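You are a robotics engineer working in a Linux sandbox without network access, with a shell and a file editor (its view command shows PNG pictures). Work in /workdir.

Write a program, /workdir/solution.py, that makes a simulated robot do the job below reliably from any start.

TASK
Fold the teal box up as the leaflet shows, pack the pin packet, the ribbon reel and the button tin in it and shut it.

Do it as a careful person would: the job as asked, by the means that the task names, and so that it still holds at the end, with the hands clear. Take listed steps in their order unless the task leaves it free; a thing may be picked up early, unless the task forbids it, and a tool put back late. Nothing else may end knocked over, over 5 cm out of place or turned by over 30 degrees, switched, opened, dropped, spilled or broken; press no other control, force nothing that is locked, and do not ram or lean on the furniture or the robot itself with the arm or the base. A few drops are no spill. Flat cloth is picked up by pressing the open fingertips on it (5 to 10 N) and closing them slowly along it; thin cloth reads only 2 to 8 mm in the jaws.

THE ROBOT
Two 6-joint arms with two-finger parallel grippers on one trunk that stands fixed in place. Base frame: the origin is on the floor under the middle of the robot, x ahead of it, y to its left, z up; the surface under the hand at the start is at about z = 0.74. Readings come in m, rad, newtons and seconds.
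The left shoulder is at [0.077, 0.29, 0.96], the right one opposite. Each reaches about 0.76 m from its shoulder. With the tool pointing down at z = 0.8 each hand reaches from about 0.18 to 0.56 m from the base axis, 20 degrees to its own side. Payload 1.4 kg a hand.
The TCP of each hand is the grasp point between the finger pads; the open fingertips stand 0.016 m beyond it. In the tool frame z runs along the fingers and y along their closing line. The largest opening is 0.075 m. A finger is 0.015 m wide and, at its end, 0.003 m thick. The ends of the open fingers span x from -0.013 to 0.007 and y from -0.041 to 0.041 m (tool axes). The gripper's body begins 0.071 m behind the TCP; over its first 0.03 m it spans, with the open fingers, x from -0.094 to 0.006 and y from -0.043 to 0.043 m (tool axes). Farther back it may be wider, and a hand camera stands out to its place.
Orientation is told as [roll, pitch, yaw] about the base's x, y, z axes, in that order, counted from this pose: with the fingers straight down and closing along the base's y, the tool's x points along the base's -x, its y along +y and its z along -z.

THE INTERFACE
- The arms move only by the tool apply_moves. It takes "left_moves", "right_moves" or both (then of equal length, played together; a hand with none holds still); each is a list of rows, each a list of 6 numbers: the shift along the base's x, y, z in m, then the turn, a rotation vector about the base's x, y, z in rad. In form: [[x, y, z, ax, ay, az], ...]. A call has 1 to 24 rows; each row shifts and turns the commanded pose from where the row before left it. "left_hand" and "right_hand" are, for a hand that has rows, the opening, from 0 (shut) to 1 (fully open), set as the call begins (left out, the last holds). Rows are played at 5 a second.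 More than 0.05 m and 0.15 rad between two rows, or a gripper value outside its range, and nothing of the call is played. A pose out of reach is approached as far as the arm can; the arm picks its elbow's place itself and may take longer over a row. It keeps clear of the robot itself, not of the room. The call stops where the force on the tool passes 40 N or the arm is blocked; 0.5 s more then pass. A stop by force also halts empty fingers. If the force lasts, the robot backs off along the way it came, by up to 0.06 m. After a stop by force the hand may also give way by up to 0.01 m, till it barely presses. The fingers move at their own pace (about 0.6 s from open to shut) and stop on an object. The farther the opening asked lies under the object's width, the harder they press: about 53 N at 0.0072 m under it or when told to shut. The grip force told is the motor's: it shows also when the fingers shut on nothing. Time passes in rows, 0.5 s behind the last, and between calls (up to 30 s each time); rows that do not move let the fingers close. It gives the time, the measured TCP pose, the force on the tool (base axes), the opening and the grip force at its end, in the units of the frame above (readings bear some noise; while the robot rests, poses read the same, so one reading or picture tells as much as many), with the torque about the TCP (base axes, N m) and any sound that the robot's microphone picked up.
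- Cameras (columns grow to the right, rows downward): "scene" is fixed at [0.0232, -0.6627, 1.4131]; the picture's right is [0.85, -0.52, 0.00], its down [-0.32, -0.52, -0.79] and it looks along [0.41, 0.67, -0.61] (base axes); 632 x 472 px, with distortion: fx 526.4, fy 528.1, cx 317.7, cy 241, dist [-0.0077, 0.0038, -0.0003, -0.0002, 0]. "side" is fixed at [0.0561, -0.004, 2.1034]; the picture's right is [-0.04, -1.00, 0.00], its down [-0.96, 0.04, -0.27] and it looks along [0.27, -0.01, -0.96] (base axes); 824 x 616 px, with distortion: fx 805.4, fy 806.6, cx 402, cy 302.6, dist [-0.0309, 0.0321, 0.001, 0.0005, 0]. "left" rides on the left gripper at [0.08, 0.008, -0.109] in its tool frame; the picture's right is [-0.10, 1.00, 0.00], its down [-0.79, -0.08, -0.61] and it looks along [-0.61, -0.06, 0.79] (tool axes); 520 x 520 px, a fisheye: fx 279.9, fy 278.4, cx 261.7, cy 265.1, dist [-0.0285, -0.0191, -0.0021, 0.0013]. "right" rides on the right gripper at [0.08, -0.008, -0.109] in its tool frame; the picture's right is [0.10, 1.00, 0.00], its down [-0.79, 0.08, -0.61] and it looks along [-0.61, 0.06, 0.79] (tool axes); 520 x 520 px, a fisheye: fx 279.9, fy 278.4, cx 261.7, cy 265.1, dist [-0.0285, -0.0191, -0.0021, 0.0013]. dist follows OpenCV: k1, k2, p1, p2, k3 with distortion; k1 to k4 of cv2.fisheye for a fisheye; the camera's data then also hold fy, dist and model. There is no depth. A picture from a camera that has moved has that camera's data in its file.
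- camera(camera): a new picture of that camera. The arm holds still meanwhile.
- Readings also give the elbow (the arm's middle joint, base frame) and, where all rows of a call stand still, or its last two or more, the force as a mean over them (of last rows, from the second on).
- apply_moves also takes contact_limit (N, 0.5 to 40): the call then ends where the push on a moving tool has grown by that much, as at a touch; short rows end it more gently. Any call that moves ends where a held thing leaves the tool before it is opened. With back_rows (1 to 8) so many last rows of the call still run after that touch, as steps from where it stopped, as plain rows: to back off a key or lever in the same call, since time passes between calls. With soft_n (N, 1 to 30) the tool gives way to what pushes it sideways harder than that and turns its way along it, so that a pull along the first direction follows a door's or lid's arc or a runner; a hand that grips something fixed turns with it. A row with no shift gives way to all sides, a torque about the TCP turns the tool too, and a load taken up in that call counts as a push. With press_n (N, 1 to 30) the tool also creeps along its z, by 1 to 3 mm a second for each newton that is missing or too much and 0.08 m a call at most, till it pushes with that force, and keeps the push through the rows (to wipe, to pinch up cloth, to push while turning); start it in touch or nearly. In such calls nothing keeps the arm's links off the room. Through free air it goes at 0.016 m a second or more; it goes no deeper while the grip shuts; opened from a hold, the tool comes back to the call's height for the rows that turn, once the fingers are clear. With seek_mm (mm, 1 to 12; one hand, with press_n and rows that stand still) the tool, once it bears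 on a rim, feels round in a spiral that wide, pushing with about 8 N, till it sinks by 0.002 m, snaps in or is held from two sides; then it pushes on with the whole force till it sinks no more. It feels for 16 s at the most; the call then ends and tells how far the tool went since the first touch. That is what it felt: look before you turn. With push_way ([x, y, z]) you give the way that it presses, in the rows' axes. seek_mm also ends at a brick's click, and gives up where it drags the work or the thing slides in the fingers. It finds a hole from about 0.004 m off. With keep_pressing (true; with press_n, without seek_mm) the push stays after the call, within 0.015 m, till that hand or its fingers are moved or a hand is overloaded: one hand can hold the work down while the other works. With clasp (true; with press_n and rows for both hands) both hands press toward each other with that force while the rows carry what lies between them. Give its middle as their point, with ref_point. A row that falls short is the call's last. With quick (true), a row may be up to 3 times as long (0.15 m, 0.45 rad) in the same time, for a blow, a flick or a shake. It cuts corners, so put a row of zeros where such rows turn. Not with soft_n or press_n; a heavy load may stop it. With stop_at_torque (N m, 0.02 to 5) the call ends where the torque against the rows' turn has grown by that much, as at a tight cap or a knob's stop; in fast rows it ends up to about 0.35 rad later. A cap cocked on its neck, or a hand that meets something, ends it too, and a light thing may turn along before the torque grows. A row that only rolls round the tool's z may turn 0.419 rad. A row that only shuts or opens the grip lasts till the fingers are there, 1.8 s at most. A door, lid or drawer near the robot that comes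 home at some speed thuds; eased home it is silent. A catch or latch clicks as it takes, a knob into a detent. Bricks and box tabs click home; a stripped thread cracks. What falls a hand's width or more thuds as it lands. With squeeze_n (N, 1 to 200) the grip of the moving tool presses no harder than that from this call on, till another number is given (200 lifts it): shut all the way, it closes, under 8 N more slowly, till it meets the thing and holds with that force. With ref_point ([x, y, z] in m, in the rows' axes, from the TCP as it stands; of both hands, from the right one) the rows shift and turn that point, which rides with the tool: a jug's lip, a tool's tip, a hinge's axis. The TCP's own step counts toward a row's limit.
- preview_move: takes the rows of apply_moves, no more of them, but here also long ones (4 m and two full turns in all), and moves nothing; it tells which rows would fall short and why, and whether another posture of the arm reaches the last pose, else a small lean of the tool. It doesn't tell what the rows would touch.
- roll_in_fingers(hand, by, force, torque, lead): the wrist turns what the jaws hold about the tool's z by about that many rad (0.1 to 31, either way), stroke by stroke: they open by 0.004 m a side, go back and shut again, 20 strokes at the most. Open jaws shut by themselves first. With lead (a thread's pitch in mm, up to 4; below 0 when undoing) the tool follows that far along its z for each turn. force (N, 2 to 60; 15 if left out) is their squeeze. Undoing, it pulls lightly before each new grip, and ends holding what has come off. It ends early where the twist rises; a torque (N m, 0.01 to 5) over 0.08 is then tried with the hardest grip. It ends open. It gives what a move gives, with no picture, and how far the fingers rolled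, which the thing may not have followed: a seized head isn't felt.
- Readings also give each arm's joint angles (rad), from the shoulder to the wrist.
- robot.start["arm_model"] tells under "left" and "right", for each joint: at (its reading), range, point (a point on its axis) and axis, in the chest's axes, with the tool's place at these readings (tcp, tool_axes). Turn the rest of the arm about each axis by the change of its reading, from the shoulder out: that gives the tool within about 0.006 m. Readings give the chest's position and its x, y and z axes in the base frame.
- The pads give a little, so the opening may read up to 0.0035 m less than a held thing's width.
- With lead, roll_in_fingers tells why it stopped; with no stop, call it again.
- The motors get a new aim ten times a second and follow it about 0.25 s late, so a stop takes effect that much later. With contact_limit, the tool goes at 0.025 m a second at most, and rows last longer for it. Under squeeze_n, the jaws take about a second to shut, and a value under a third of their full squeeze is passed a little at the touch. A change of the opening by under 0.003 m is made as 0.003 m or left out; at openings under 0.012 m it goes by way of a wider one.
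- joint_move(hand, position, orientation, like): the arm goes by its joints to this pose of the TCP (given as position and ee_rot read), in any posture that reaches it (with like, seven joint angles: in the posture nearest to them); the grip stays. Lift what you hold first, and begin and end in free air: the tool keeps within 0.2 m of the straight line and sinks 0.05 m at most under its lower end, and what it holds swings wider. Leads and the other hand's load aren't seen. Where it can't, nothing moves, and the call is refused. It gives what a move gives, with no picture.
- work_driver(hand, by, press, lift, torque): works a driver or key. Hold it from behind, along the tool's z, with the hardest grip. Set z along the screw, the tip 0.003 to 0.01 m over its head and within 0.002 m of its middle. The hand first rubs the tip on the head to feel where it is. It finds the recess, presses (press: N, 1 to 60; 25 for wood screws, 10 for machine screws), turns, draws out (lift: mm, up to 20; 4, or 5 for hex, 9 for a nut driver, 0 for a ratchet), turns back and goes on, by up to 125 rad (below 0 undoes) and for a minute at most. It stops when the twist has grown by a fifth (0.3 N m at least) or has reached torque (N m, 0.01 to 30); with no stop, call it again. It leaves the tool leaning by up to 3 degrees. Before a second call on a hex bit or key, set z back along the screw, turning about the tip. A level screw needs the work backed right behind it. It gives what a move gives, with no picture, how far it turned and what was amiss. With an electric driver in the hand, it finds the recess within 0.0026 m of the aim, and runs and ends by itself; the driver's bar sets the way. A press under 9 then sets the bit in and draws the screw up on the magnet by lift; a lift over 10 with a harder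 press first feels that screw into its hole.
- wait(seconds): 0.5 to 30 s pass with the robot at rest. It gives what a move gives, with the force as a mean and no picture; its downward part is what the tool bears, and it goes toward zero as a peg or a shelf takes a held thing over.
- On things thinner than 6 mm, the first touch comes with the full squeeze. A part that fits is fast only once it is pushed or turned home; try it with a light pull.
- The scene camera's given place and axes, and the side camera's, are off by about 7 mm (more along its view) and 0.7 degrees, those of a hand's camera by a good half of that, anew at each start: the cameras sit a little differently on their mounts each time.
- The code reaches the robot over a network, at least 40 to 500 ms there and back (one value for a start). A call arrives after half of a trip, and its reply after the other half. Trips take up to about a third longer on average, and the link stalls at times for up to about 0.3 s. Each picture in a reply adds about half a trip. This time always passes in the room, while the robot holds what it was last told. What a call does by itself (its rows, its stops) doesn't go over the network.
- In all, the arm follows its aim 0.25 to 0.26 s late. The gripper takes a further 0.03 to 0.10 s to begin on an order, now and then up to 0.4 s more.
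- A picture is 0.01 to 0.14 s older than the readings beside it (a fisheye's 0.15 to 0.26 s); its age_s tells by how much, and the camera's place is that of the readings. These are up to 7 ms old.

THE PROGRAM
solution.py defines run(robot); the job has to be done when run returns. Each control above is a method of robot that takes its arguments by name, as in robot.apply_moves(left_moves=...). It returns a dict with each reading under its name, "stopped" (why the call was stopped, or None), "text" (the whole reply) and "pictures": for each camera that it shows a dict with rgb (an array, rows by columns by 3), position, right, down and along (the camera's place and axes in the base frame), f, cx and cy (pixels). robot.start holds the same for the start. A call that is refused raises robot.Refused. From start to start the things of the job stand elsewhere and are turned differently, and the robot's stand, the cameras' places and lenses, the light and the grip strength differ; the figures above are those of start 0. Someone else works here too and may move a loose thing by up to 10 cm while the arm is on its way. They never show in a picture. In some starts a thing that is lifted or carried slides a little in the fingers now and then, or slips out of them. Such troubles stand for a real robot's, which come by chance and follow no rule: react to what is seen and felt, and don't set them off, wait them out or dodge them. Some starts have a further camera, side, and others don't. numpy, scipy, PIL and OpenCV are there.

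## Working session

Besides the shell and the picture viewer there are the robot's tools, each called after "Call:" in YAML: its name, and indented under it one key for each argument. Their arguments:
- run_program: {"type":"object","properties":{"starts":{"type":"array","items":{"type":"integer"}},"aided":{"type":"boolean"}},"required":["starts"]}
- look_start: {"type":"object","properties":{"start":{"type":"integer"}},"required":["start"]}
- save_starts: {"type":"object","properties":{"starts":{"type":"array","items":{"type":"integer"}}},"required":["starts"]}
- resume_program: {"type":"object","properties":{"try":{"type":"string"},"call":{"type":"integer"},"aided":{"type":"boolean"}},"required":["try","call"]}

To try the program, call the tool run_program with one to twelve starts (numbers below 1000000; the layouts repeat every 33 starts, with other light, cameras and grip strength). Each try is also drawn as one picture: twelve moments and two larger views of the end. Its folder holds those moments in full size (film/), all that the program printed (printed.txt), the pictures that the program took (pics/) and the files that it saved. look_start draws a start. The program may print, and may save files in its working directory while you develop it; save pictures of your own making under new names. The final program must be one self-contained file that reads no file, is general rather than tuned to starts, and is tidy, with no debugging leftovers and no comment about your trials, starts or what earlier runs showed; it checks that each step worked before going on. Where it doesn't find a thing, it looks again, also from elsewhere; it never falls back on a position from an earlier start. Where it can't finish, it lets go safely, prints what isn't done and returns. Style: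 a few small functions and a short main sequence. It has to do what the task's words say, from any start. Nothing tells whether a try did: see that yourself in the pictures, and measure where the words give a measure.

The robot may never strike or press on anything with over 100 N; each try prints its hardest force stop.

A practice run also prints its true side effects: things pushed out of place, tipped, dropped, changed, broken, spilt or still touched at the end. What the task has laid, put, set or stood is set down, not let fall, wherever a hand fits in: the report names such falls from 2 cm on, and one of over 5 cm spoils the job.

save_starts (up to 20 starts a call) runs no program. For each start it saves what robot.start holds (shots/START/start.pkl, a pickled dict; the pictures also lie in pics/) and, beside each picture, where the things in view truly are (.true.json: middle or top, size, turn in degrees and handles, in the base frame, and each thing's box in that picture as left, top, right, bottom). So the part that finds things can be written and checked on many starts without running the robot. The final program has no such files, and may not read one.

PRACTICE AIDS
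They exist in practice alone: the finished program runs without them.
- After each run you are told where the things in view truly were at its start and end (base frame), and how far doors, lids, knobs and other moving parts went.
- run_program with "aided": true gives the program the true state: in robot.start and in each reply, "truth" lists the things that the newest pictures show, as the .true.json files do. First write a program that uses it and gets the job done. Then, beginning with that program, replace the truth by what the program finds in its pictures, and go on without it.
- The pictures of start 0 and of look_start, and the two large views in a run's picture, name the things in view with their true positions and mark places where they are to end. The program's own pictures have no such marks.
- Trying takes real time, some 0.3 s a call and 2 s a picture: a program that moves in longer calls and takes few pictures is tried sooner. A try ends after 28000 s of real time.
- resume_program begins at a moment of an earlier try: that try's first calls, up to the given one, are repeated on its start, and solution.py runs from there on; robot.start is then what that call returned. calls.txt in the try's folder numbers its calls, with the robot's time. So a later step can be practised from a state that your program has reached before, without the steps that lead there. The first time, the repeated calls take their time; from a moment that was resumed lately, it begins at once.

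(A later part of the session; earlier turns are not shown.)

```bash
cd /workdir; sed -n 118,200p src/h_fold.py
```

```text
    def step():
        square = (heading(job.box.frame()[:3, 1]) - heading(arm.base - carry(job.box.frame(), spot)) + 90) % 180 - 90
        options = [(lean, np.clip(square, -most, most)) for lean in (45, 41, 37) for most in (50, 40, 30, 20, 10, 0)]
        option = job.choose("left", [option for option in options if arm.room([tool(*option)], goods) > 0] or options,
                            lambda *option: [tool(*option), raised(tool(*option), 65)])
        job.hover("left", raised(tool(*option), 65), gap=OPEN)
        force = 11.5 * arm.bending(*pushing(tool(*option), -13 * Z, corner))[1]
        job.move("left", tool(*option), pushing(tool(*option), -force * Z, corner), speed=12, rest=1)
        if carry(arm.where(), corner)[2] > TABLE + spot[2] + 9:
            raise Trouble("the left hand has met something")
        job.seen_from = "left"

    job.park("right")
    if not job.repeat(step, lambda: arm.load.any() and job.seen_from == "left", 4, "left"):
        raise Trouble("the box could not be held down")


def steady(job):
    """See to it that the box is at its station and held down there."""
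    if job.station:
        (place, spot), arm = job.station, job.arms["left"]
        off = np.linalg.norm((carry(arm.where(), TIP) - carry(job.box.frame(), spot))[:2])
        strayed = distance(job.box.frame(), clear_of_tray(job, place).frame()) > (18 if job.cramped else 48)
        job.cramped = False
        if strayed or not arm.load.any():
            bring(job, place)
        if strayed or not arm.load.any() or off > 26:
            hold_down(job, spot)


# ---------------------------------------------------------------- creasing

ROLL = 31.0


class Clamp:
    """The right hand astride a crease: one finger pins the card inside it, the other one lifts the panel."""

    def __init__(self, box, name, along, flip):
        self.name, self.line, self.flip = name, box.hinge(name) @ pose(along * X), flip
        self.width, self.angle = free_edge(box, name)
        self.edge = self.width * cos(self.angle)
        self.inside = min({"rim": 34, "front": 36}.get(name, 50), 68 - self.edge)

    def at(self, gap, roll, height=0.0, down=0.0, outer=0.0, inward=0.0):
        """Roll lifts the outer finger. The hand presses down and inward (N); the outer fingertip takes outer of it."""
        rotation = spin(X, roll) @ np.c_[np.cross(Y * self.flip, -Z), Y * self.flip, -Z]
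        pin = TIP - self.flip * (gap + 2.7) / 2 * Y
        tool = self.line @ pose(np.array([0, -self.inside - 1.35, height + CARD / 2]) - rotation @ pin, rotation)
        return pushing(tool, -down * Z - inward * self.line[:3, 1], pin, -self.line[:3, 0] * outer * gap * cos(roll))

    def floor(self):
        return self.inside + {"rim": 22, "front": 34}.get(self.name, 4)

    def route(self):
        return [self.at(OPEN, -2, 60), self.at(OPEN, -2), self.at(50, ROLL, down=27)]

    def follow(self, arm):
        """Go on from where the pin finger has got to."""
        pin = carry(inverse(self.line) @ arm.where(), TIP - self.flip * (arm.gap + 2.7) / 2 * Y)
        shift = pin[1] + self.inside + 1.35
        self.line = self.line @ pose(shift * Y)
        return shift


def free_edge(box, name):
    """How far from its crease, and at what angle, the edge lies by which a panel is lifted."""
    frames = box.panels()
    points = ([carry(frames["inner"], (0, 39.9, 0)), carry(frames["inner"], (0, 0, -2))] if name in ROLLED
              else [carry(frames[name], (0, OUTLINES[name][:, 1].max(), 0))])
    _, out, up = max(carry(inverse(box.hinge(name)), points), key=lambda point: point[1])
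    return np.hypot(out, up), heading((out, up))


def lifting_way(width, inside, angle, limit):
    """Rows of (panel's angle, roll, gap) in which the outer pad keeps its hold on the rising edge."""
    above_tip, way = max(0, width * sin(angle) - 1), []
    for now in np.arange(angle, limit):
        edge = np.array([inside + width * cos(now) + 1.35 * sin(now), width * sin(now) - 1.35 * cos(now) - 1.35])
        roll = heading(edge) - np.degrees(np.arcsin(min(1, above_tip / np.linalg.norm(edge))))
        if roll > ROLL or now > 86 + roll:
            break
```

```bash
cd /workdir; cat src/i_lid.py src/j_main.py
```

```text
# ---------------------------------------------------------------- back wall and lid

def wing_grip(box, back, push=0.0):
    """The hand that pinches the left wing, with the back wall at an angle."""
    frames, axes = box.bent({"back": back, "lid": 0, "left wing": 90}).panels(), box.frame()[:3, :3]
    _, along, normal = frames["lid"][:3, :3].T
    tool = hand_at(carry(frames["left wing"], 14 * Y) + 8.5 * along, axes @ spin(X, 0.4 * back - 8) @ -Z, -axes[:, 0])
    return pushing(tool, push * (normal - along))


def lift_by_wing(job):
    """Lift the lid off the table by a wing, till the back wall keeps it high enough for a finger to get under it."""
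    steady(job)
    start = job.box.angles["back"]
    job.hover("right", raised(wing_grip(job.box, start)[0], 65), gap=OPEN)
    job.unsure = ["back", "lid", "left wing"]
    job.move("right", wing_grip(job.box, start), gap=45, speed=12)
    if not 1 < job.grip("right", 0, 12, rest=4) < 6:
        raise Trouble("the wing is not between the fingers")
    job.move("right", *[wing_grip(job.box, back, 3) for back in np.linspace(start, 57, 7)[1:]])
    job.wait(5)
    job.move("right", *[wing_grip(job.box, back) for back in (55, 45, 36, 28)], speed=20)
    job.box = job.box.bent({"back": 23})
    job.grip("right", 35)
    job.move("right", drawn_back(job.arms["right"].goal(), 60))
    job.move("right", raised(job.arms["right"].goal(), 20), gap=OPEN, rest=1, free=True)


def corner(box, back, lid, roll, gap=OPEN, reach=100.0, off=0.0, tilt=21.0, push=0.0, along=0.0):
    """The hand astride the lid's end: the rear fingertip is on the lid, and roll swings the other round the flap.

    It pushes (N) against the lid's face, and along the lid toward its crease.
    """
    frame = box.bent({"back": back, "lid": lid}).panels()["lid"]
    rotation, rear = spin(X, roll) @ spin(Y, -tilt), TIP - gap / 2 * Y
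    tool = frame @ hand_at(np.array([0, reach, -CARD / 2 - off]), rotation @ Z, rotation @ Y, rear)
    return pushing(tool, push * frame[:3, 2] - along * frame[:3, 1], rear)


def is_fresh(box):
    """Whether the lid's crease is still unfolded, so that the back wall can be stood up with the lid upright."""
    return box.angles["lid"] < 27


def upright(box):
    """The angles of back wall and lid at which the flap is pinched."""
    return (91, max(14, box.angles["lid"])) if is_fresh(box) else (70, 80)


def raising_way(box):
    """From beyond the lid's end, round it and on till the back wall is up."""
    back, lid = box.angles["back"], box.angles["lid"]
    roll = np.clip(128 - back - lid, 20, 104)
    entry = corner(box, back, lid, roll, reach=112, off=18, tilt=24)[0]
    marks = ([mark for mark in [(45, 4, 85, OPEN, 108), (65, 5, 68, OPEN, 106), (90, 6, 42, OPEN, 108)] if mark[2] < roll - 6]
             if is_fresh(box) else [(back + up, lid + over, 16, OPEN, 106) for up, over in ((0, 2), (0, 12), (6, 20))])
    return ([drawn_back(entry, 55), entry] + [corner(box, *mark, push=1.5) for mark in marks]
            + [corner(box, *upright(box), 13, reach=107, push=2)])


def raise_lid(job):
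    """Get astride the lid's end and bring the back wall up against the ears."""
    steady(job)
    job.hover("right", raised(raising_way(job.box)[0], 45), gap=OPEN, over=130)
    way, job.unsure = raising_way(job.box), RAISED
    job.move("right", way[0], rest=1, free=True)
    job.move("right", *way[1:], speed=12, rest=1)


def set_back_wall(job):
    raise_lid(job)
    job.wait(6)
    job.box = job.box.bent({"back": 48, "lid": 2})
    job.move("right", *raising_way(job.box)[-2::-1], speed=20, rest=1)


def fold_lid(job):
    job.station = PACKING
    for name in WINGS:
        crease_up(job, name, 87, peak=164, hold=8)
    crease_up(job, "flap", 55, peak=120)
    for step, enough in ((lift_by_wing, 17), (set_back_wall, 36)):
        if not job.repeat(lambda: step(job), lambda: job.box.angles["back"] > enough, 3):
            raise Trouble("the back wall does not come up")


def pinch_flap(job):
    """Fold the flap in against the lid, and tell the angles of back wall and lid at which it is held."""
    firm = 1 if is_fresh(job.box) else 0.3
    raise_lid(job)
    back, lid = upright(job.box)
    job.box = job.box.bent({"back": back, "lid": lid})
    job.look("right")
    job.unsure = RAISED
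    for roll, gap, reach, push, along in ((14, 64, 103, 2, 1), (23, 57, 101, 2, 3), (31, 49, 100, 2, 6), (36, 41, 100, 3, 9),
                                          (36, 36, 100, 4.5, 9), (36, 36, 100, 3, 4)):
        job.move("right", corner(job.box, back, lid, roll, max(gap, 39), reach, push=max(2, firm * push), along=firm * along),
                 gap=gap, speed=10, slips=0)
    job.box = job.box.bent({"flap": 123})
    return back, lid


def tuck_in(job):
    """Bring the lid down with its flap pinched in, let the flap out against the front wall, and press it home."""
    job.station = (PACKING[0], (3, -22, CARD + TALL)) if is_fresh(job.box) else None
    back, lid = pinch_flap(job)
    job.park("left")
    end = min(90, back + 5)
    job.move("right", *[corner(job.box, end + share * (back - end), 169 - end + share * (lid + end - 169), 36, 39,
                               tilt=21 * share, push=2.5, along=3 * share if end == 90 else 2) for share in (0.8, 0.6, 0.4, 0.2, 0)],
             speed=14, rest=1)
    job.insist("right", [(corner(job.box, end, angle - end, roll, gap, tilt=0, push=2.5), gap)
                         for angle, roll, gap in ((169, 34, 39), (169, 24, 44), (170, 13, 51), (172, 3, 60))], most=3)
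    home = [corner(job.box, 90, 90, -6, 60, tilt=0, push=push) for push in (8, 18, 0)]
    job.move("right", *home[:2], speed=8, rest=3)
    job.box = job.box.bent(SHUT)
    job.move("right", home[2], raised(home[2][0], 160), gap=OPEN, speed=20, rest=1)
    job.lookout("right", 0)


def is_shut(job):
    back, lid = job.box.angles["back"], job.box.angles["lid"]
    return not job.unsure and back > 78 and lid > 80 and back + lid > 172


def shut(job):
    if not job.repeat(lambda: tuck_in(job), lambda: is_shut(job), 3):
        raise Trouble("the lid does not stay shut")


# ---------------------------------------------------------------- packing

SLOTS = {PACKET: (36, 8), REEL: (-32, 38), TIN: (-30, -26)}
SETTING_WAYS = {PACKET: (-90, 90), REEL: (-90, -70, -110, 90, 45, 20), TIN: (-90, -70, -110, 90, 70)}
PAD = np.array([-2, 0, 8.0])      # the point of the tool that goes to the middle of a thing


def is_packed(job, name):
    """Whether a thing lies in the box, clear of where the wings and the flap come down."""
    x, y, _ = (local := inverse(job.box.frame()) @ job.goods[name])[:3, 3]
    half = np.abs(local[:2, :2]) @ SIZES[name] / 2 if name == PACKET else np.array(SIZES[name]) / 2
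    return abs(x) + half[0] < 71 and -64 < y - half[1] and y + half[1] < 76


def spot_thing(job, hand, name, reach):
    """Find a thing anew in the last picture, near where it was."""
    arm, middle = job.arms[hand], job.goods[name][:3, 3].copy()
    for _ in range(2):
        inside = job.box.holds(middle)
        middle[2] = TABLE + TALL / 2 + (CARD if inside else TRAY)
        score, place = see_thing(name, job.picture, arm.where() @ arm.mount, middle, reach)
        middle, reach = place[:3, 3].copy(), 16
        if inside == job.box.holds(middle):
            break
    if score > 0.5:
        job.found(name, place)
    return score > 0.5


def search_thing(job, name):
    """Look for a thing from high up, with one hand after the other."""
    for hand, index in [(hand, index) for hand in HANDS for index in range(len(LOOKOUTS[hand]))]:
        job.park(HANDS[hand == "left"])
        job.lookout(hand, index)
        job.look(hand)
        if spot_thing(job, hand, name, 330):
            return
    raise Trouble(f"the {name} is not to be seen")


def grip_round(middle, lean, toward, short):
    """The hand round a thing, leaning toward a heading, and so far short of the thing's middle."""
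    way = spin(Z, toward) @ X
    return leaning(middle + 2 * Z + short * way, way, lean, PAD)


def taking_grip(job, name, lean, toward, short):
    if name == PACKET:
        toward += (heading(job.goods[name][:3, 0]) - toward + 90) % 180 - 90
    return grip_round(job.goods[name][:3, 3], lean, toward, short)


def setting_grip(job, name, lean, toward, short):
    return grip_round(carry(job.box.frame(), np.r_[SLOTS[name], CARD + TALL / 2]), lean, toward + job.box.place[2], short)


def plan_carry(job, name):
    """The hand that has the most room both at a thing and at its slot, and how it stands at each."""
    others = [np.r_[place[:3, 3], 12] for other, place in job.goods.items() if other != name]
    obstacles = np.r_[others, skin_points(job.box)]
    parked = {hand: job.arms[other].balls(job.arms[other].solve(PARKS[other])[0]) for hand, other in (HANDS, HANDS[::-1])}

    def ease(arm, grip):
        balls = arm.balls(arm.solve(grip)[0])
        clear = min(clearance(balls, obstacles), (balls[:, 2] - balls[:, 3]).min() - TABLE + 6)
        room = arm.room([grip, raised(grip, 70)], parked[arm.name])
        return min(room if room > 0 else 10 * room, (clear + 4) / 60, 0.16)

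    plans, leans = [], (0, 7, 14, 21, 28, 35, 42, 47, 51, 53)
    for short in (0, SIZES[name][0] / 3 - 9):
        for hand, arm in job.arms.items():
            ways = heading(arm.base - job.goods[name][:3, 3]) + np.array([0, -25, 25, -50, 50, -80, 80, 180])
            if name != PACKET and name in job.boxed:
                ways = job.box.place[2] + np.array([-90, 90])
            takes = {take: ease(arm, taking_grip(job, name, *take)) for take in product(leans, ways, [short])}
            puts = {put: ease(arm, setting_grip(job, name, *put)) for put in product(leans, SETTING_WAYS[name], [short])}
            plans += [(min(takes[take], puts[put]) - 0.001 * take[0] - 0.005 * abs(take[0] - put[0])
                       - 0.0004 * abs(abs(put[1]) - 90) - 0.03 * bool(short), hand, take, put)
                      for take in takes for put in puts if abs(take[0] - put[0]) < 25]
        if max(plans)[0] > 0.03:
            break
    merit, *plan = max(plans)
    if merit < -0.3:
        raise Trouble(f"the {name} is out of reach")
    return plan


def pick_up(job, name, hand, take):
    """Take a thing where it is seen from just above."""
    arm, width, before = job.arms[hand], SIZES[name][1], job.goods[name]
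    job.park(HANDS[hand == "left"])
    arm.error = job.bias.reshape(2, 6)[HANDS.index(hand)].copy()
    job.travel(hand, raised(taking_grip(job, name, *take), 85), over=100, gap=OPEN)
    job.shoot(hand)
    if not spot_thing(job, hand, name, 130):
        search_thing(job, name)
    if np.linalg.norm((job.goods[name] - before)[:2, 3]) > 25:
        raise Trouble(f"the {name} has moved")
    grip = taking_grip(job, name, *take)
    job.move(hand, raised(grip, 50), raised(grip, 26), gap=width + (14 if name in job.boxed else 22), rest=1, free=True)
    job.settle(hand)
    job.move(hand, grip, speed=8, rest=1)
    if (arm.where() - grip)[2, 3] > 10 or not width - 5 < job.grip(hand, 0, 20, rest=4) < width + 4:
        job.move(hand, raised(grip, 60), gap=width + 14, squeeze_n=200)
        raise Trouble(f"the {name} is not between the fingers")


def over_slot(job, name, hand, put, height):
    """Bring a held thing over its slot, look at the box once more, and tell the grip that sets it down."""
    for extra in (0, 70, 0, 0):
        before = job.box.frame()
        job.travel(hand, raised(setting_grip(job, name, *put), height + extra), over=70)
        if job.look(hand) and not extra and distance(before, job.box.frame()) < 25:
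            slot = setting_grip(job, name, *put)
            if job.room(hand, [slot]) > -0.02:
                return slot
    raise Trouble("the box is not where the hand can fill it")


def set_down(job, name, hand, grip, droop):
    """Lower a held thing till it stands, let go of it and see where it lies."""
    arm = job.arms[hand]
    try:
        if arm.gap > SIZES[name][1] - 6:
            job.travel(hand, raised(grip, 55 + droop))
            job.move(hand, raised(grip, 8 + droop), grip, pushing(raised(grip, -2), -(3 + droop / 4) * Z), speed=8, rest=1)
    finally:
        job.found(name, pose(carry(arm.where(), PAD), spin(Z, heading(arm.where()[:3, 1]) + 90)))
        arm.cargo = arm.cargo[:0]
        job.grip(hand, SIZES[name][1] + 7)
        job.move(hand, raised(arm.where(), 6), arm.in_reach(raised(arm.where(), 75)), speed=15)
        job.move(hand, arm.in_reach(raised(arm.goal(), 50)), gap=OPEN, rest=1, free=True)
        job.look(hand)
        for other in set(job.boxed) - {name}:
            spot_thing(job, hand, other, 20)
        if not spot_thing(job, hand, name, 150):
            search_thing(job, name)


def put_in(job, name):
    """Carry a thing low over the wall into its slot; where that can't be done, it is put back."""
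    hand, take, put = plan_carry(job, name)
    arm, droop = job.arms[hand], SIZES[name][0] / 2 * sin(abs(take[0] - put[0]))
    pick_up(job, name, hand, take)
    grip, (length, width) = arm.goal(), SIZES[name]
    corners = np.array(list(product((-length, length), (-width, width), [-TALL]))) / 2
    arm.cargo = carry(inverse(grip) @ job.goods[name], corners)
    try:
        job.move(hand, raised(grip, 54 + droop), speed=12)
        grip = over_slot(job, name, hand, put, 57 + droop)
    finally:
        set_down(job, name, hand, grip, droop)


def pack(job):
    for name in list(SLOTS) * 2:
        for _ in range(5):
            if not is_packed(job, name):
                try:
                    if job.arms["left"].load.any():
                        job.let_go("left")
                    if distance(job.box.frame(), clear_of_tray(job, PACKING[0]).frame()) > 60:
                        bring(job, PACKING[0])
                    put_in(job, name)
                except Trouble as trouble:
                    job.note(trouble)
        if not is_packed(job, name):
            raise Trouble(f"the {name} could not be packed")


# ---------------------------------------------------------------- the job

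STEPS = {"finding the box and the goods": survey, "folding the side walls": fold_sides, "folding the ears": fold_ears,
         "locking the front wall": fold_front, "folding the back wall and the lid": fold_lid, "packing": pack,
         "shutting the box": shut}


def attempt(job, step, tries):
    """Do a step, anew if it fails, and tell whether it was done."""
    for _ in range(tries):
        try:
            step(job)
            return True
        except (Trouble, job.robot.Refused) as trouble:
            job.note(trouble)
            for hand in HANDS:
                job.let_go(hand)
    return False


def run(robot):
    job = Job(robot)
    for index, step in enumerate(STEPS.values()):
        if not attempt(job, step, 2):
            print("Not done:", ", ".join(list(STEPS)[index:]))
            break
    for hand in HANDS:
        attempt(job, lambda job: job.park(hand), 2)
```

```bash
cd /workdir; cat src/c_cam.py src/d_box.py src/e_see.py src/f_goods.py
```

```text
# ---------------------------------------------------------------- cameras

class View:
    """A hand camera's picture; card is 1 on the teal box, 0 on the robot's dark parts and -1 elsewhere."""

    def __init__(self, picture):
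        self.lens, self.rgb = picture, np.asarray(picture["rgb"])
        self.colour = cv2.GaussianBlur(self.rgb.astype(np.float32), (0, 0), 0.6)
        grey = np.median(self.colour[455:500, 225:295], axis=(0, 1))   # the gripper's body
        self.colour *= grey.mean() / grey
        red, green, blue = np.moveaxis(self.colour, -1, 0)
        self.teal = (green + blue - 2 * red) / (red + green + blue + 30)
        dull = (np.abs(self.teal - 0.01) < 0.12) & (self.colour.max(-1) < 1.9 * grey.mean() + 10)
        square = np.ones((5, 5), np.uint8)
        self.blind = cv2.dilate(cv2.morphologyEx(dull.astype(np.uint8), cv2.MORPH_OPEN, square), square)
        self.card = np.where(self.teal > 0.14, 1, self.blind - 1.0).astype(np.float32)

    def project(self, points, camera):
        """Pixels of points, for a camera's pose (x right, y down, z along the view)."""
        lens, k = self.lens, self.lens["dist"]
        x, y, z = np.moveaxis(carry(inverse(camera), points), -1, 0)
        radius = np.maximum(np.hypot(x, y), 1e-9)
        angle = np.arctan2(radius, z)
        scale = angle * np.polyval([k[3], k[2], k[1], k[0], 1], np.minimum(angle ** 2, 2.5)) / radius
        return np.stack([lens["f"] * x * scale + lens["cx"], lens["fy"] * y * scale + lens["cy"]], -1)

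    def across(self, points, tangents, camera):
        """Pixels of points on an edge, and the edge's normals in the picture."""
        pixels = self.project(points, camera)
        along = unit(self.project(points + 0.5 * tangents, camera) - pixels)
        return pixels, np.c_[along[:, 1], -along[:, 0]]

    def sample(self, image, pixels):
        if image.ndim == 3:
            return np.stack([self.sample(image[..., k], pixels) for k in range(3)], -1)
        return map_coordinates(image, [pixels[..., 1], pixels[..., 0]], order=1)


def peaks(strength, offsets):
    """Place and height of the highest peak in each row."""
    best, rows = np.clip(strength.argmax(1), 1, strength.shape[1] - 2), np.arange(len(strength))
    a, b, c = (strength[rows, best + k] for k in (-1, 0, 1))
    shift = np.clip(0.5 * (a - c) / np.minimum(a - 2 * b + c, -1e-3), -1, 1)
    return offsets[best] + shift * (offsets[1] - offsets[0]), b


def finger_edges():
    """Points and tangents of the open fingers' outline as the hand's camera sees it, in the tool frame."""
    lines = [[(6, 40.3, 15), (6, 44.7, -10)], [(6, 46.4, -15), (6, 60.8, -50)], [(6, 37.9, 15.5), (6, 39.5, 15.5)],
             [(-6.5, 37.5, 14), (-18.7, 37.5, 0)], [(-18.7, 37.5, 0), (-34.8, 37.5, -25)]]
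    points, tangents = [], []
    for a, b in np.concatenate([lines, np.array(lines) * [1, -1, 1]]):
        count = 3 + int(np.linalg.norm(b - a) / 2.5)
        points += list(np.linspace(a, b, count))
        tangents += [unit(b - a)] * count
    return np.array(points), np.array(tangents)


def find_mount(view, name):
    """The pose of a hand's camera in its tool frame, from the open fingers in its picture."""
    s = 1 if name == "right" else -1
    axes = np.array([[0.0975 * s, 0.9952, 0], [-0.787, 0.0771 * s, -0.6121], [-0.6092, 0.0596 * s, 0.7908]]).T
    built, shift = pose([80, -8 * s, -109], turn(turn_of(axes))), np.zeros(6)
    points, tangents = finger_edges()
    for reach in (14, 10, 7, 5, 3, 2, 2):
        pixels, normals = view.across(points, tangents, nudged(built, shift))
        offsets = np.arange(-reach - 0.5, reach + 0.6, 0.5)
        colours = view.sample(view.colour, pixels[:, None] + normals[:, None] * offsets[:, None])
        change = colours[:, 2:] - colours[:, :-2]
        offset, height = peaks(np.linalg.norm(change - 0.7 * change.mean(-1, keepdims=True), axis=-1), offsets[1:-1])
        found, normals = pixels + normals * offset[:, None], normals * (height > 4)[:, None]
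        fit = least_squares(lambda x: np.r_[((view.project(points, nudged(built, x)) - found) * normals).sum(1),
                                            x[:3] / 4, x[3:] / 0.005],
                            shift, loss="soft_l1", f_scale=0.5, x_scale=[1, 1, 1, 0.01, 0.01, 0.01])
        shift = fit.x
    return nudged(built, shift), np.mean(np.minimum(np.abs(fit.fun[:-6]), 2) + (height <= 4))


# ---------------------------------------------------------------- the box

# The box's frame: the origin is under the middle of its bottom, y runs toward the lid, z up.
CARD = 2.7
MIDDLE = np.array([0, 65.0, 0])


def both_ways(half):
    return half + [(-x, y) for x, y in reversed(half)]


def blank_panels():
    """For each panel of the flat blank: its parent, a point of its crease, the way away from it, its outline."""
    panels = {
        "bottom": (None, (0, 0), (0, 1), both_ways([(81.5, -76.6), (81.5, 76.6)])),
        "front": ("bottom", (0, -76.6), (0, -1), both_ways([(82.6, -119.7), (82.6, -76.6)])),
        "rim": ("front", (0, -119.7), (0, -1), both_ways([(78.6, -126.4), (78.8, -119.7)])),
        "inner": ("rim", (0, -126.4), (0, -1), both_ways([(27, -166.3), (29, -169), (61, -169), (63, -166.3),
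                                                          (75.7, -166.3), (78.6, -126.4)])),
        "back": ("bottom", (0, 76.6), (0, 1), both_ways([(81.5, 76.6), (81.5, 119.7)])),
        "lid": ("back", (0, 119.7), (0, 1), both_ways([(77.1, 119.7), (77.1, 262.7)])),
        "flap": ("lid", (0, 262.7), (0, 1), both_ways([(72.7, 262.7), (60.5, 298.5)])),
    }
    for side, s in (("left", -1), ("right", 1)):
        for name, parent, (x, y), (dx, dy), outline in [
            ("side", "bottom", (81.5, 0), (1, 0), [(81.5, -73.2), (124.6, -73.2), (124.6, 73.2), (81.5, 73.2)]),
            ("front ear", side + " side", (103.5, -73.2), (0, -1),
             [(84.7, -73.2), (84.7, -127.3), (112, -127.3), (122.6, -107), (122.6, -73.2)]),
            ("back ear", side + " side", (103.5, 73.2), (0, 1),
             [(84.7, 73.2), (122.6, 73.2), (122.6, 104), (112.5, 124.5), (84.7, 124.5)]),
            ("wing", "lid", (77.1, 191.2), (1, 0),
             [(77.1, 126), (86.5, 130), (97, 140), (104, 150), (112, 166.5), (112, 244), (77.1, 257.5)]),
        ]:
            panels[f"{side} {name}"] = (parent, (s * x, y), (s * dx, dy), [(s * u, v) for u, v in outline[::s]])
    return panels


PANELS = blank_panels()
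HINGES = list(PANELS)[1:]
SIDES, WINGS = ("left side", "right side"), ("left wing", "right wing")
ROLLED, RAISED = ("front", "rim", "inner"), ("back", "lid", "flap")
LOCKED, SHUT = dict(zip(ROLLED, (89.4, 80.5, 98.5))), dict(zip(RAISED, (88, 92, 87)))


def crease(name):
    """A panel's own frame in the flat blank: x along its crease, y away from it, z to its inner face."""
    _, point, away, _ = PANELS[name]
    away = np.r_[away, 0.0]
    return pose(np.r_[point, CARD / 2], np.c_[np.cross(away, Z), away, Z])


CREASES = {name: crease(name) for name in PANELS}
JOINTS = {name: inverse(CREASES[PANELS[name][0]]) @ CREASES[name] for name in HINGES}
OUTLINES = {name: carry(inverse(CREASES[name]), np.c_[panel[3], [CARD / 2] * len(panel[3])])[:, :2]
            for name, panel in PANELS.items()}


class Box:
    """Where the box is believed to be, and how far each crease is folded."""

    def __init__(self, place, angles=None):
        self.place = np.array(place, float)
        self.angles = dict(angles or dict.fromkeys(HINGES, 0.0))

    def frame(self):
        return pose([self.place[0], self.place[1], TABLE], spin(Z, self.place[2]))

    def bent(self, angles):
        return Box(self.place, {**self.angles, **angles})

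    def moved(self, place):
        return Box(place, self.angles)

    def holds(self, point):
        x, y, _ = carry(inverse(self.frame()), point)
        return abs(x) < 80 and abs(y) < 72

    def panels(self):
        frames = {"bottom": self.frame() @ CREASES["bottom"]}
        for name in HINGES:
            frames[name] = frames[PANELS[name][0]] @ JOINTS[name] @ pose(rotation=spin(X, self.angles[name]))
        return frames

    def hinge(self, name):
        """The frame that a panel has when its own crease is flat."""
        return self.bent({name: 0.0}).panels()[name]


def centred(box, middle, yaw):
    """The box turned to yaw, with the middle of its blank at a point."""
    return box.moved(np.r_[(middle[:2] - (spin(Z, yaw) @ MIDDLE)[:2]), yaw])


def lineage(name):
    return [name] + lineage(PANELS[name][0]) if name else []


# ---------------------------------------------------------------- seeing the box

def border_points(name, spacing=4.0):
    """Points round a panel in its own frame, the outward normals there, and which lie on cut edges."""
    outline, points, normals = OUTLINES[name], [], []
    for a, b in zip(outline, np.roll(outline, -1, 0)):
        length = np.linalg.norm(b - a)
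        if length > 6:
            along, count = (b - a) / length, int(length / spacing)
            points += [a + along * (1.5 + (length - 3) * (k + 0.5) / count) for k in range(count)]
            normals += [(along[1], -along[0])] * count
    points, cut = np.pad(points, ((0, 0), (0, 1))), np.ones(len(points), bool)
    for other in HINGES:
        if name in (other, PANELS[other][0]):
            x, y, _ = (points if other == name else carry(inverse(JOINTS[other]), points)).T
            root = OUTLINES[other][np.abs(OUTLINES[other][:, 1]) < 0.1, 0]
            cut &= (np.abs(y) > 0.1) | (x < root.min()) | (x > root.max())
    return points, np.pad(normals, ((0, 0), (0, 1))), cut


def solid(name):
    """The planes that bound a panel in its own frame, as outward normals and offsets, and which of them are teal."""
    corners = np.pad(cv2.convexHull(OUTLINES[name].astype(np.float32))[:, 0].astype(float), ((0, 0), (0, 1)))
    ends, (points, _, cut) = np.roll(corners, -1, 0), BORDERS[name]
    out = np.cross(unit(ends - corners), Z)
    nearest = np.linalg.norm(points - (corners + ends)[:, None] / 2, axis=-1).argmin(1)
    return np.r_[out, [Z, -Z]], np.r_[(corners * out).sum(1), CARD / 2, CARD / 2], np.r_[~cut[nearest], True, True]


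BORDERS = {name: border_points(name) for name in PANELS}
SOLIDS = {name: solid(name) for name in PANELS}


def outline_points(box):
    return np.concatenate([carry(frame, BORDERS[name][0]) for name, frame in box.panels().items()])


def skin_points(box):
    """Points all over the box, as balls of no size."""
    rings = [carry(frame, BORDERS[name][0][::2] * share + BORDERS[name][0].mean(0) * (1 - share))
             for name, frame in box.panels().items() for share in (1, 0.65, 0.3)]
    return np.pad(np.concatenate(rings), ((0, 0), (0, 1)))


def first_hit(frames, eye, rays):
    """How near the box is first met along each ray (1 at the ray's end, 0 for never), and whether it is teal there."""
    nearness, teal = np.zeros(rays.shape[:-1]), np.zeros(rays.shape[:-1], bool)
    for name, frame in frames.items():
        normals, offsets, faces = SOLIDS[name]
        outside = normals @ carry(inverse(frame), eye) - offsets
        crossings, toward = np.inner((-normals / outside[:, None]) @ frame[:3, :3].T, rays), outside > 0
        entry = crossings[toward].min(0)
        hit = entry > np.maximum(crossings[~toward].max(0), nearness)
        nearness[hit], teal[hit] = entry[hit], faces[toward][crossings[toward][:, hit].argmin(0)]
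    return nearness, teal


def box_edges(box, view, camera):
    """Where teal should end in a picture: the panel, the place in it, the pixel and the way out of the teal."""
    frames, eye, parts = box.panels(), camera[:3, 3], []
    for index, (name, frame) in enumerate(frames.items()):
        points, out, _ = BORDERS[name]
        parts += [[np.full(len(points), index), points + face, carry(frame, points + face), np.cross(Z, out) @ frame[:3, :3].T]
                  for face in (CARD / 2 * Z, -CARD / 2 * Z)]
    panel, local, world, along = map(np.concatenate, zip(*parts))
    length = np.linalg.norm(world - eye, axis=1)
    aside = unit(np.cross(along, world - eye)) * length[:, None] / view.lens["f"]
    nearness, teal = first_hit(frames, eye, world - eye + np.multiply.outer([-0.01, 0.01], aside))
    keep = (teal[0] != teal[1]) & ((nearness.max(0) - 1) * length < 6)
    panel, local, world, along, way = (part[keep] for part in (panel, local, world, along, (2 * teal[0, :, None] - 1) * aside))
    nearness, teal = first_hit(frames, eye, world - eye + np.array([-1.5 * way, 1.2 * way, 2.2 * unit(way), 4 * unit(way)]))
    keep = teal[0] & ~teal[1] & ((nearness[1:].min(0) > 0) | ~teal[2:].any(0))
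    pixels, normals = view.across(world, along, camera)
    normals *= np.sign(((view.project(world + way, camera) - pixels) * normals).sum(1))[:, None]
    keep &= (pixels > 3).all(1) & (pixels < np.array(view.rgb.shape[1::-1]) - 4).all(1) & (view.sample(view.blind, pixels) == 0)
    return panel[keep], local[keep], pixels[keep], normals[keep]


def teal_ends(view, pixels, normals, reach):
    """For each pixel, how far along its normal the teal ends, and whether it does so within reach."""
    offsets = np.arange(-reach - 2, reach + 2.1, 0.5)
    line = pixels[:, None] + normals[:, None] * offsets[:, None]
    teal, red = view.sample(view.teal, line), view.sample(view.colour[..., 0], line)
    drop = teal[:, :-8] - np.minimum(teal[:, 8:], teal[:, 6:-2])
    border = (teal[:, :-8] > 0.16) & (drop > 0.13) & (view.sample(view.blind, line[:, 4:-4]) == 0)
    rise = np.minimum((red[:, 5:-3] - red[:, 3:-5]) / (red[:, 4:-4] + 100), 0.5)
    offset, height = peaks(rise * border * (1 - 0.4 * (offsets[4:-4] / reach) ** 2), offsets[4:-4])
    return offset, height > 0.025


def agreement(box, view, camera):
    """For each panel, how many of its edge points the picture bears out, and how many it does not."""
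    panel, _, pixels, normals = box_edges(box, view, camera)
    found = teal_ends(view, pixels, normals, 1.5)[1]
    return np.array([np.bincount(panel[which], minlength=len(PANELS)) for which in (found, ~found)])


def table_points(middle, half, cell, height):
    steps = np.arange(-half, half + 0.1, cell)
    return np.stack(np.broadcast_arrays(middle[0] + steps[:, None], middle[1] + steps, height), -1)


def search_box(box, view, camera, reach, yaws, cell=3.0):
    """The place, within reach and among these turns, where the box's outline covers the most teal."""
    half, middle = 258.0, carry(box.frame(), MIDDLE)
    points = table_points(middle, half + reach, cell, TABLE + CARD)
    seen = view.sample(view.card, view.project(points, camera)) * (points[..., 0] < TABLE_FAR)
    eye, best = camera[:3, 3], (-np.inf, box)
    for yaw in yaws:
        trial = centred(box, middle, box.place[2] + yaw)
        mask = np.zeros((int(2 * half / cell) + 1,) * 2, np.uint8)
        for name, frame in trial.panels().items():
            rays = carry(frame, np.pad(OUTLINES[name], ((0, 0), (0, 1)))) - eye
            shadow = eye + rays * ((TABLE + CARD - eye[2]) / np.minimum(rays[:, 2], -20))[:, None]
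            cv2.fillPoly(mask, [np.round(16 * (shadow - middle + half)[:, 1::-1] / cell).astype(np.int32)], 1, shift=4)
        scores = cv2.matchTemplate(seen.astype(np.float32), mask.astype(np.float32), cv2.TM_CCORR)
        shift = cell * np.array(np.unravel_index(scores.argmax(), scores.shape)) - reach
        if scores.max() > best[0]:
            best = scores.max(), box.moved(trial.place + np.r_[shift, 0])
    return best[1]


def state_of(error, box):
    return np.r_[error, box.place, [box.angles[name] for name in HINGES]]


def box_of(state):
    return Box(state[6:9], dict(zip(HINGES, state[9:])))


def fit_state(state, prior, spreads, view, camera_at, reaches, ignored=()):
    """Fit the arm's errors, the box's place and its hinges to a picture; also gives what the picture alone says."""
    def misses(trial):
        frames = np.array(list(box_of(trial).panels().values()))[panel]
        world = np.einsum("kij,kj->ki", frames[:, :3, :3], local) + frames[:, :3, 3]
        return ((view.project(world, camera_at(trial[:6])) - found) * normals).sum(1)

    for reach in reaches:
        panel, local, pixels, normals = box_edges(box_of(state), view, camera_at(state[:6]))
        offset, good = teal_ends(view, pixels, normals, reach)
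        good &= ~np.isin(np.array(list(PANELS))[panel], ignored)
        panel, local, normals = panel[good], local[good], normals[good]
        found = pixels[good] + normals * offset[good, None]
        miss = misses(state)
        slope = np.array([(misses(state + 1e-4 * e) - miss) / 1e-4 if e @ spreads else 0 * miss
                          for e in np.eye(len(state))]).T
        miss, trial = miss + slope @ (prior - state), state
        for scale in np.maximum(reach * np.array([0.6, 0.4, 0.3, 0.2, 0.15, 0.15]), 0.7):
            weight = 1 / (1 + ((miss + slope @ (trial - prior)) / scale) ** 2) ** 2 / max(1.5, scale) ** 2
            stiffness, pull = slope.T @ (weight[:, None] * slope), -slope.T @ (weight * miss)
            trial = prior + spreads ** 2 * np.linalg.solve(np.eye(len(state)) + stiffness * spreads ** 2, pull)
        state = trial
    return state, stiffness, pull + stiffness @ prior


def fold_choices(box, name, near):
    """Other angles for a hinge. Back wall and lid are tried together, and so are the front wall's three creases."""
    if name == "back":
        return [SHUT] + [{"back": back, "lid": lid, "flap": min(box.angles["flap"], 75)}
                         for back in range(0, 93, 4) for lid in range(0, 97, 6) if lid < 8 or back > 25]
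    if name not in ROLLED:
        return [{name: angle} for angle in range(-32 if "ear" in name else 0, 128, 4)]
    front, curl = box.angles["front"], box.angles["rim"] + box.angles["inner"]
    fronts, curls = (range(-20, 21, 4), range(-50, 51, 5)) if near else (range(-90, 91, 6), range(-180, 181, 8))
    return [LOCKED] + [{"front": front + a, "rim": share * (curl + b), "inner": (1 - share) * (curl + b)}
                       for a in fronts for b in curls for share, most in ((0.1, 70), (0.46, 125))
                       if -3 < front + a < 72 and -3 < curl + b < most]


def coverage(box, view, camera):
    """How many more teal pixels than others the box covers in a picture."""
    mask = np.zeros(view.card.shape, np.uint8)
    for name, frame in box.panels().items():
        cv2.fillPoly(mask, [np.round(8 * view.project(carry(frame, BORDERS[name][0]), camera)).astype(np.int32)], 1, shift=3)
    return view.card[mask > 0].sum()


def review_folds(box, view, camera, unsure):
    """Try other angles for the hinges that are unsure, and for those whose panels the picture belies."""
    def merit(choice):
        change = sum(abs(angle - box.angles[name]) for name, angle in choice.items())
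        return coverage(box.bent(choice), view, camera) / 15 - 0.08 * change

    def verdict(choice):
        agreed, refuted = agreement(box.bent(choice), view, camera).sum(1)
        return merit(choice) + agreed - refuted, agreed

    belied = [name for name, agreed, refuted in zip(PANELS, *agreement(box, view, camera))
              if refuted > max(8, agreed) and name in HINGES and name not in ("rim", *unsure)]
    worked = [name for name in unsure if name not in ROLLED[1:]]
    for name, expected in [(name, True) for name in worked] + [(name, False) for name in ["front"] * ("front" in unsure) + belied]:
        choice = max(sorted(fold_choices(box, name, expected), key=merit)[-40:], key=verdict)
        better, borne_out = np.subtract(verdict(choice), verdict({}))
        if better > 0 and (expected or (better > 20 and borne_out > 6)):
            box = box.bent(choice)
    return box


def see_box(box, view, camera_at, error, error_spread, unsure):
    """Match the box to a picture; unsure are the hinges that have just been worked."""
    ignored = [name for name in HINGES if set(lineage(name)) & set(unsure)]
    prior, spreads = state_of(error, box), np.r_[error_spread, 30, 30, 10, [0] * len(HINGES)]
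    state = fit_state(prior, prior, spreads, view, camera_at, (24, 14, 8, 5, 3), ignored)[0]
    agreed, refuted = agreement(box_of(state), view, camera_at(state[:6])).sum(1)
    if agreed > 0.6 * refuted:
        state[9:] = prior[9:] = state_of(error, review_folds(box_of(state), view, camera_at(state[:6]), unsure))[9:]
    spreads[9:] = [6 if name in unsure else 2.5 * (abs(angle) > 4) for name, angle in zip(HINGES, state[9:])]
    state, stiffness, pull = fit_state(state, prior, spreads, view, camera_at, (5, 3, 2, 2))
    agreed, refuted = agreement(box_of(state), view, camera_at(state[:6])).sum(1)
    return agreed / (agreed + refuted + 15), prior[9:], spreads[9:], stiffness, pull


# ---------------------------------------------------------------- seeing the goods

PACKET, REEL, TIN = "pin packet", "ribbon reel", "button tin"
SIZES = {PACKET: (90, 42), REEL: (50, 50), TIN: (49, 49)}
TALL, TRAY = 20.0, 6.0


def colour_mark(name, colours):
    """How much each pixel looks like the packet's red stripe, the reel's pink or the tin's yellow."""
    red, green, blue = np.moveaxis(colours / (colours.sum(-1, keepdims=True) + 30), -1, 0)
    if name == PACKET:
        return np.clip((np.minimum(red - green, red + blue - 2 * green) - 0.06) / 0.1, 0, 1)
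    if name == REEL:
        return np.maximum(np.clip((np.minimum(red, blue) - green - 0.005) / 0.03, 0, 1), 0.6 * (colours.min(-1) > 228))
    return np.clip((np.minimum(2 * green - red - blue, red - blue) - 0.03) / 0.07, 0, 1)


def edge_ways(image):
    """The direction of the edge at each pixel as cosine and sine of twice its angle, faded where it is weak."""
    du, dv = (cv2.Sobel(image, cv2.CV_32F, *order).reshape(*image.shape[:2], -1) / 8 for order in ((0, 1), (1, 0)))
    uu, vv, uv = (du * du).sum(-1), (dv * dv).sum(-1), (du * dv).sum(-1)
    return np.stack([uu - vv, 2 * uv], -1) / (uu + vv + 0.03 ** 2)[..., None]


def top_template(name, yaw, cell):
    """The outline of a thing's top, and where its colour mark lies."""
    x, y, _ = np.moveaxis(table_points((0, 0), 54, cell, 0.0) @ spin(Z, yaw), -1, 0)
    length, width = SIZES[name]
    if name == PACKET:
        beyond, mark = np.maximum(np.abs(x) - length / 2, np.abs(y) - width / 2), (np.abs(x) < 42) & (np.abs(y + 17) < 3)
    else:
        beyond = np.hypot(x, y) - width / 2
        mark = (beyond < -3) - 0.5 * (np.abs(beyond - 14) < 3)
    band = np.clip(1 - np.abs(beyond) / (1.5 * cell), 0, 1)
    outline = edge_ways(beyond.astype(np.float32)) * band[..., None] / band.sum()
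    return outline.astype(np.float32), (mark / (mark > 0).sum()).astype(np.float32)


def match_top(name, view, camera, middle, reach, yaws, cell):
    points = table_points(middle, reach + 54, cell, middle[2] + TALL / 2)
    colours = cv2.GaussianBlur(view.sample(view.colour, view.project(points, camera)), (0, 0), 0.7)
    edges, marks = edge_ways(np.log(colours + 40) * (2 / cell)), colour_mark(name, colours) * (points[..., 0] < TABLE_FAR)
    best = (-np.inf, None)
    for yaw in yaws if name == PACKET else [0]:
        outline, mark = top_template(name, yaw, cell)
        scores = (cv2.matchTemplate(edges, outline, cv2.TM_CCORR)
                  * np.clip(2.5 * cv2.matchTemplate(marks.astype(np.float32), mark, cv2.TM_CCORR), 0, 1))
        if scores.max() > best[0]:
            shift = cell * np.array(np.unravel_index(scores.argmax(), scores.shape)) - reach
            best = scores.max(), (middle + np.r_[shift, 0], yaw)
    return best


def see_thing(name, view, camera, middle, reach):
    """How well a thing is seen within reach of a point, and its pose."""
    _, (middle, yaw) = match_top(name, view, camera, middle, reach, range(0, 360, 6), 2)
    score, (middle, yaw) = match_top(name, view, camera, middle, 5, yaw + np.arange(-4, 5), 1)
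    return score, pose(middle, spin(Z, yaw))
```

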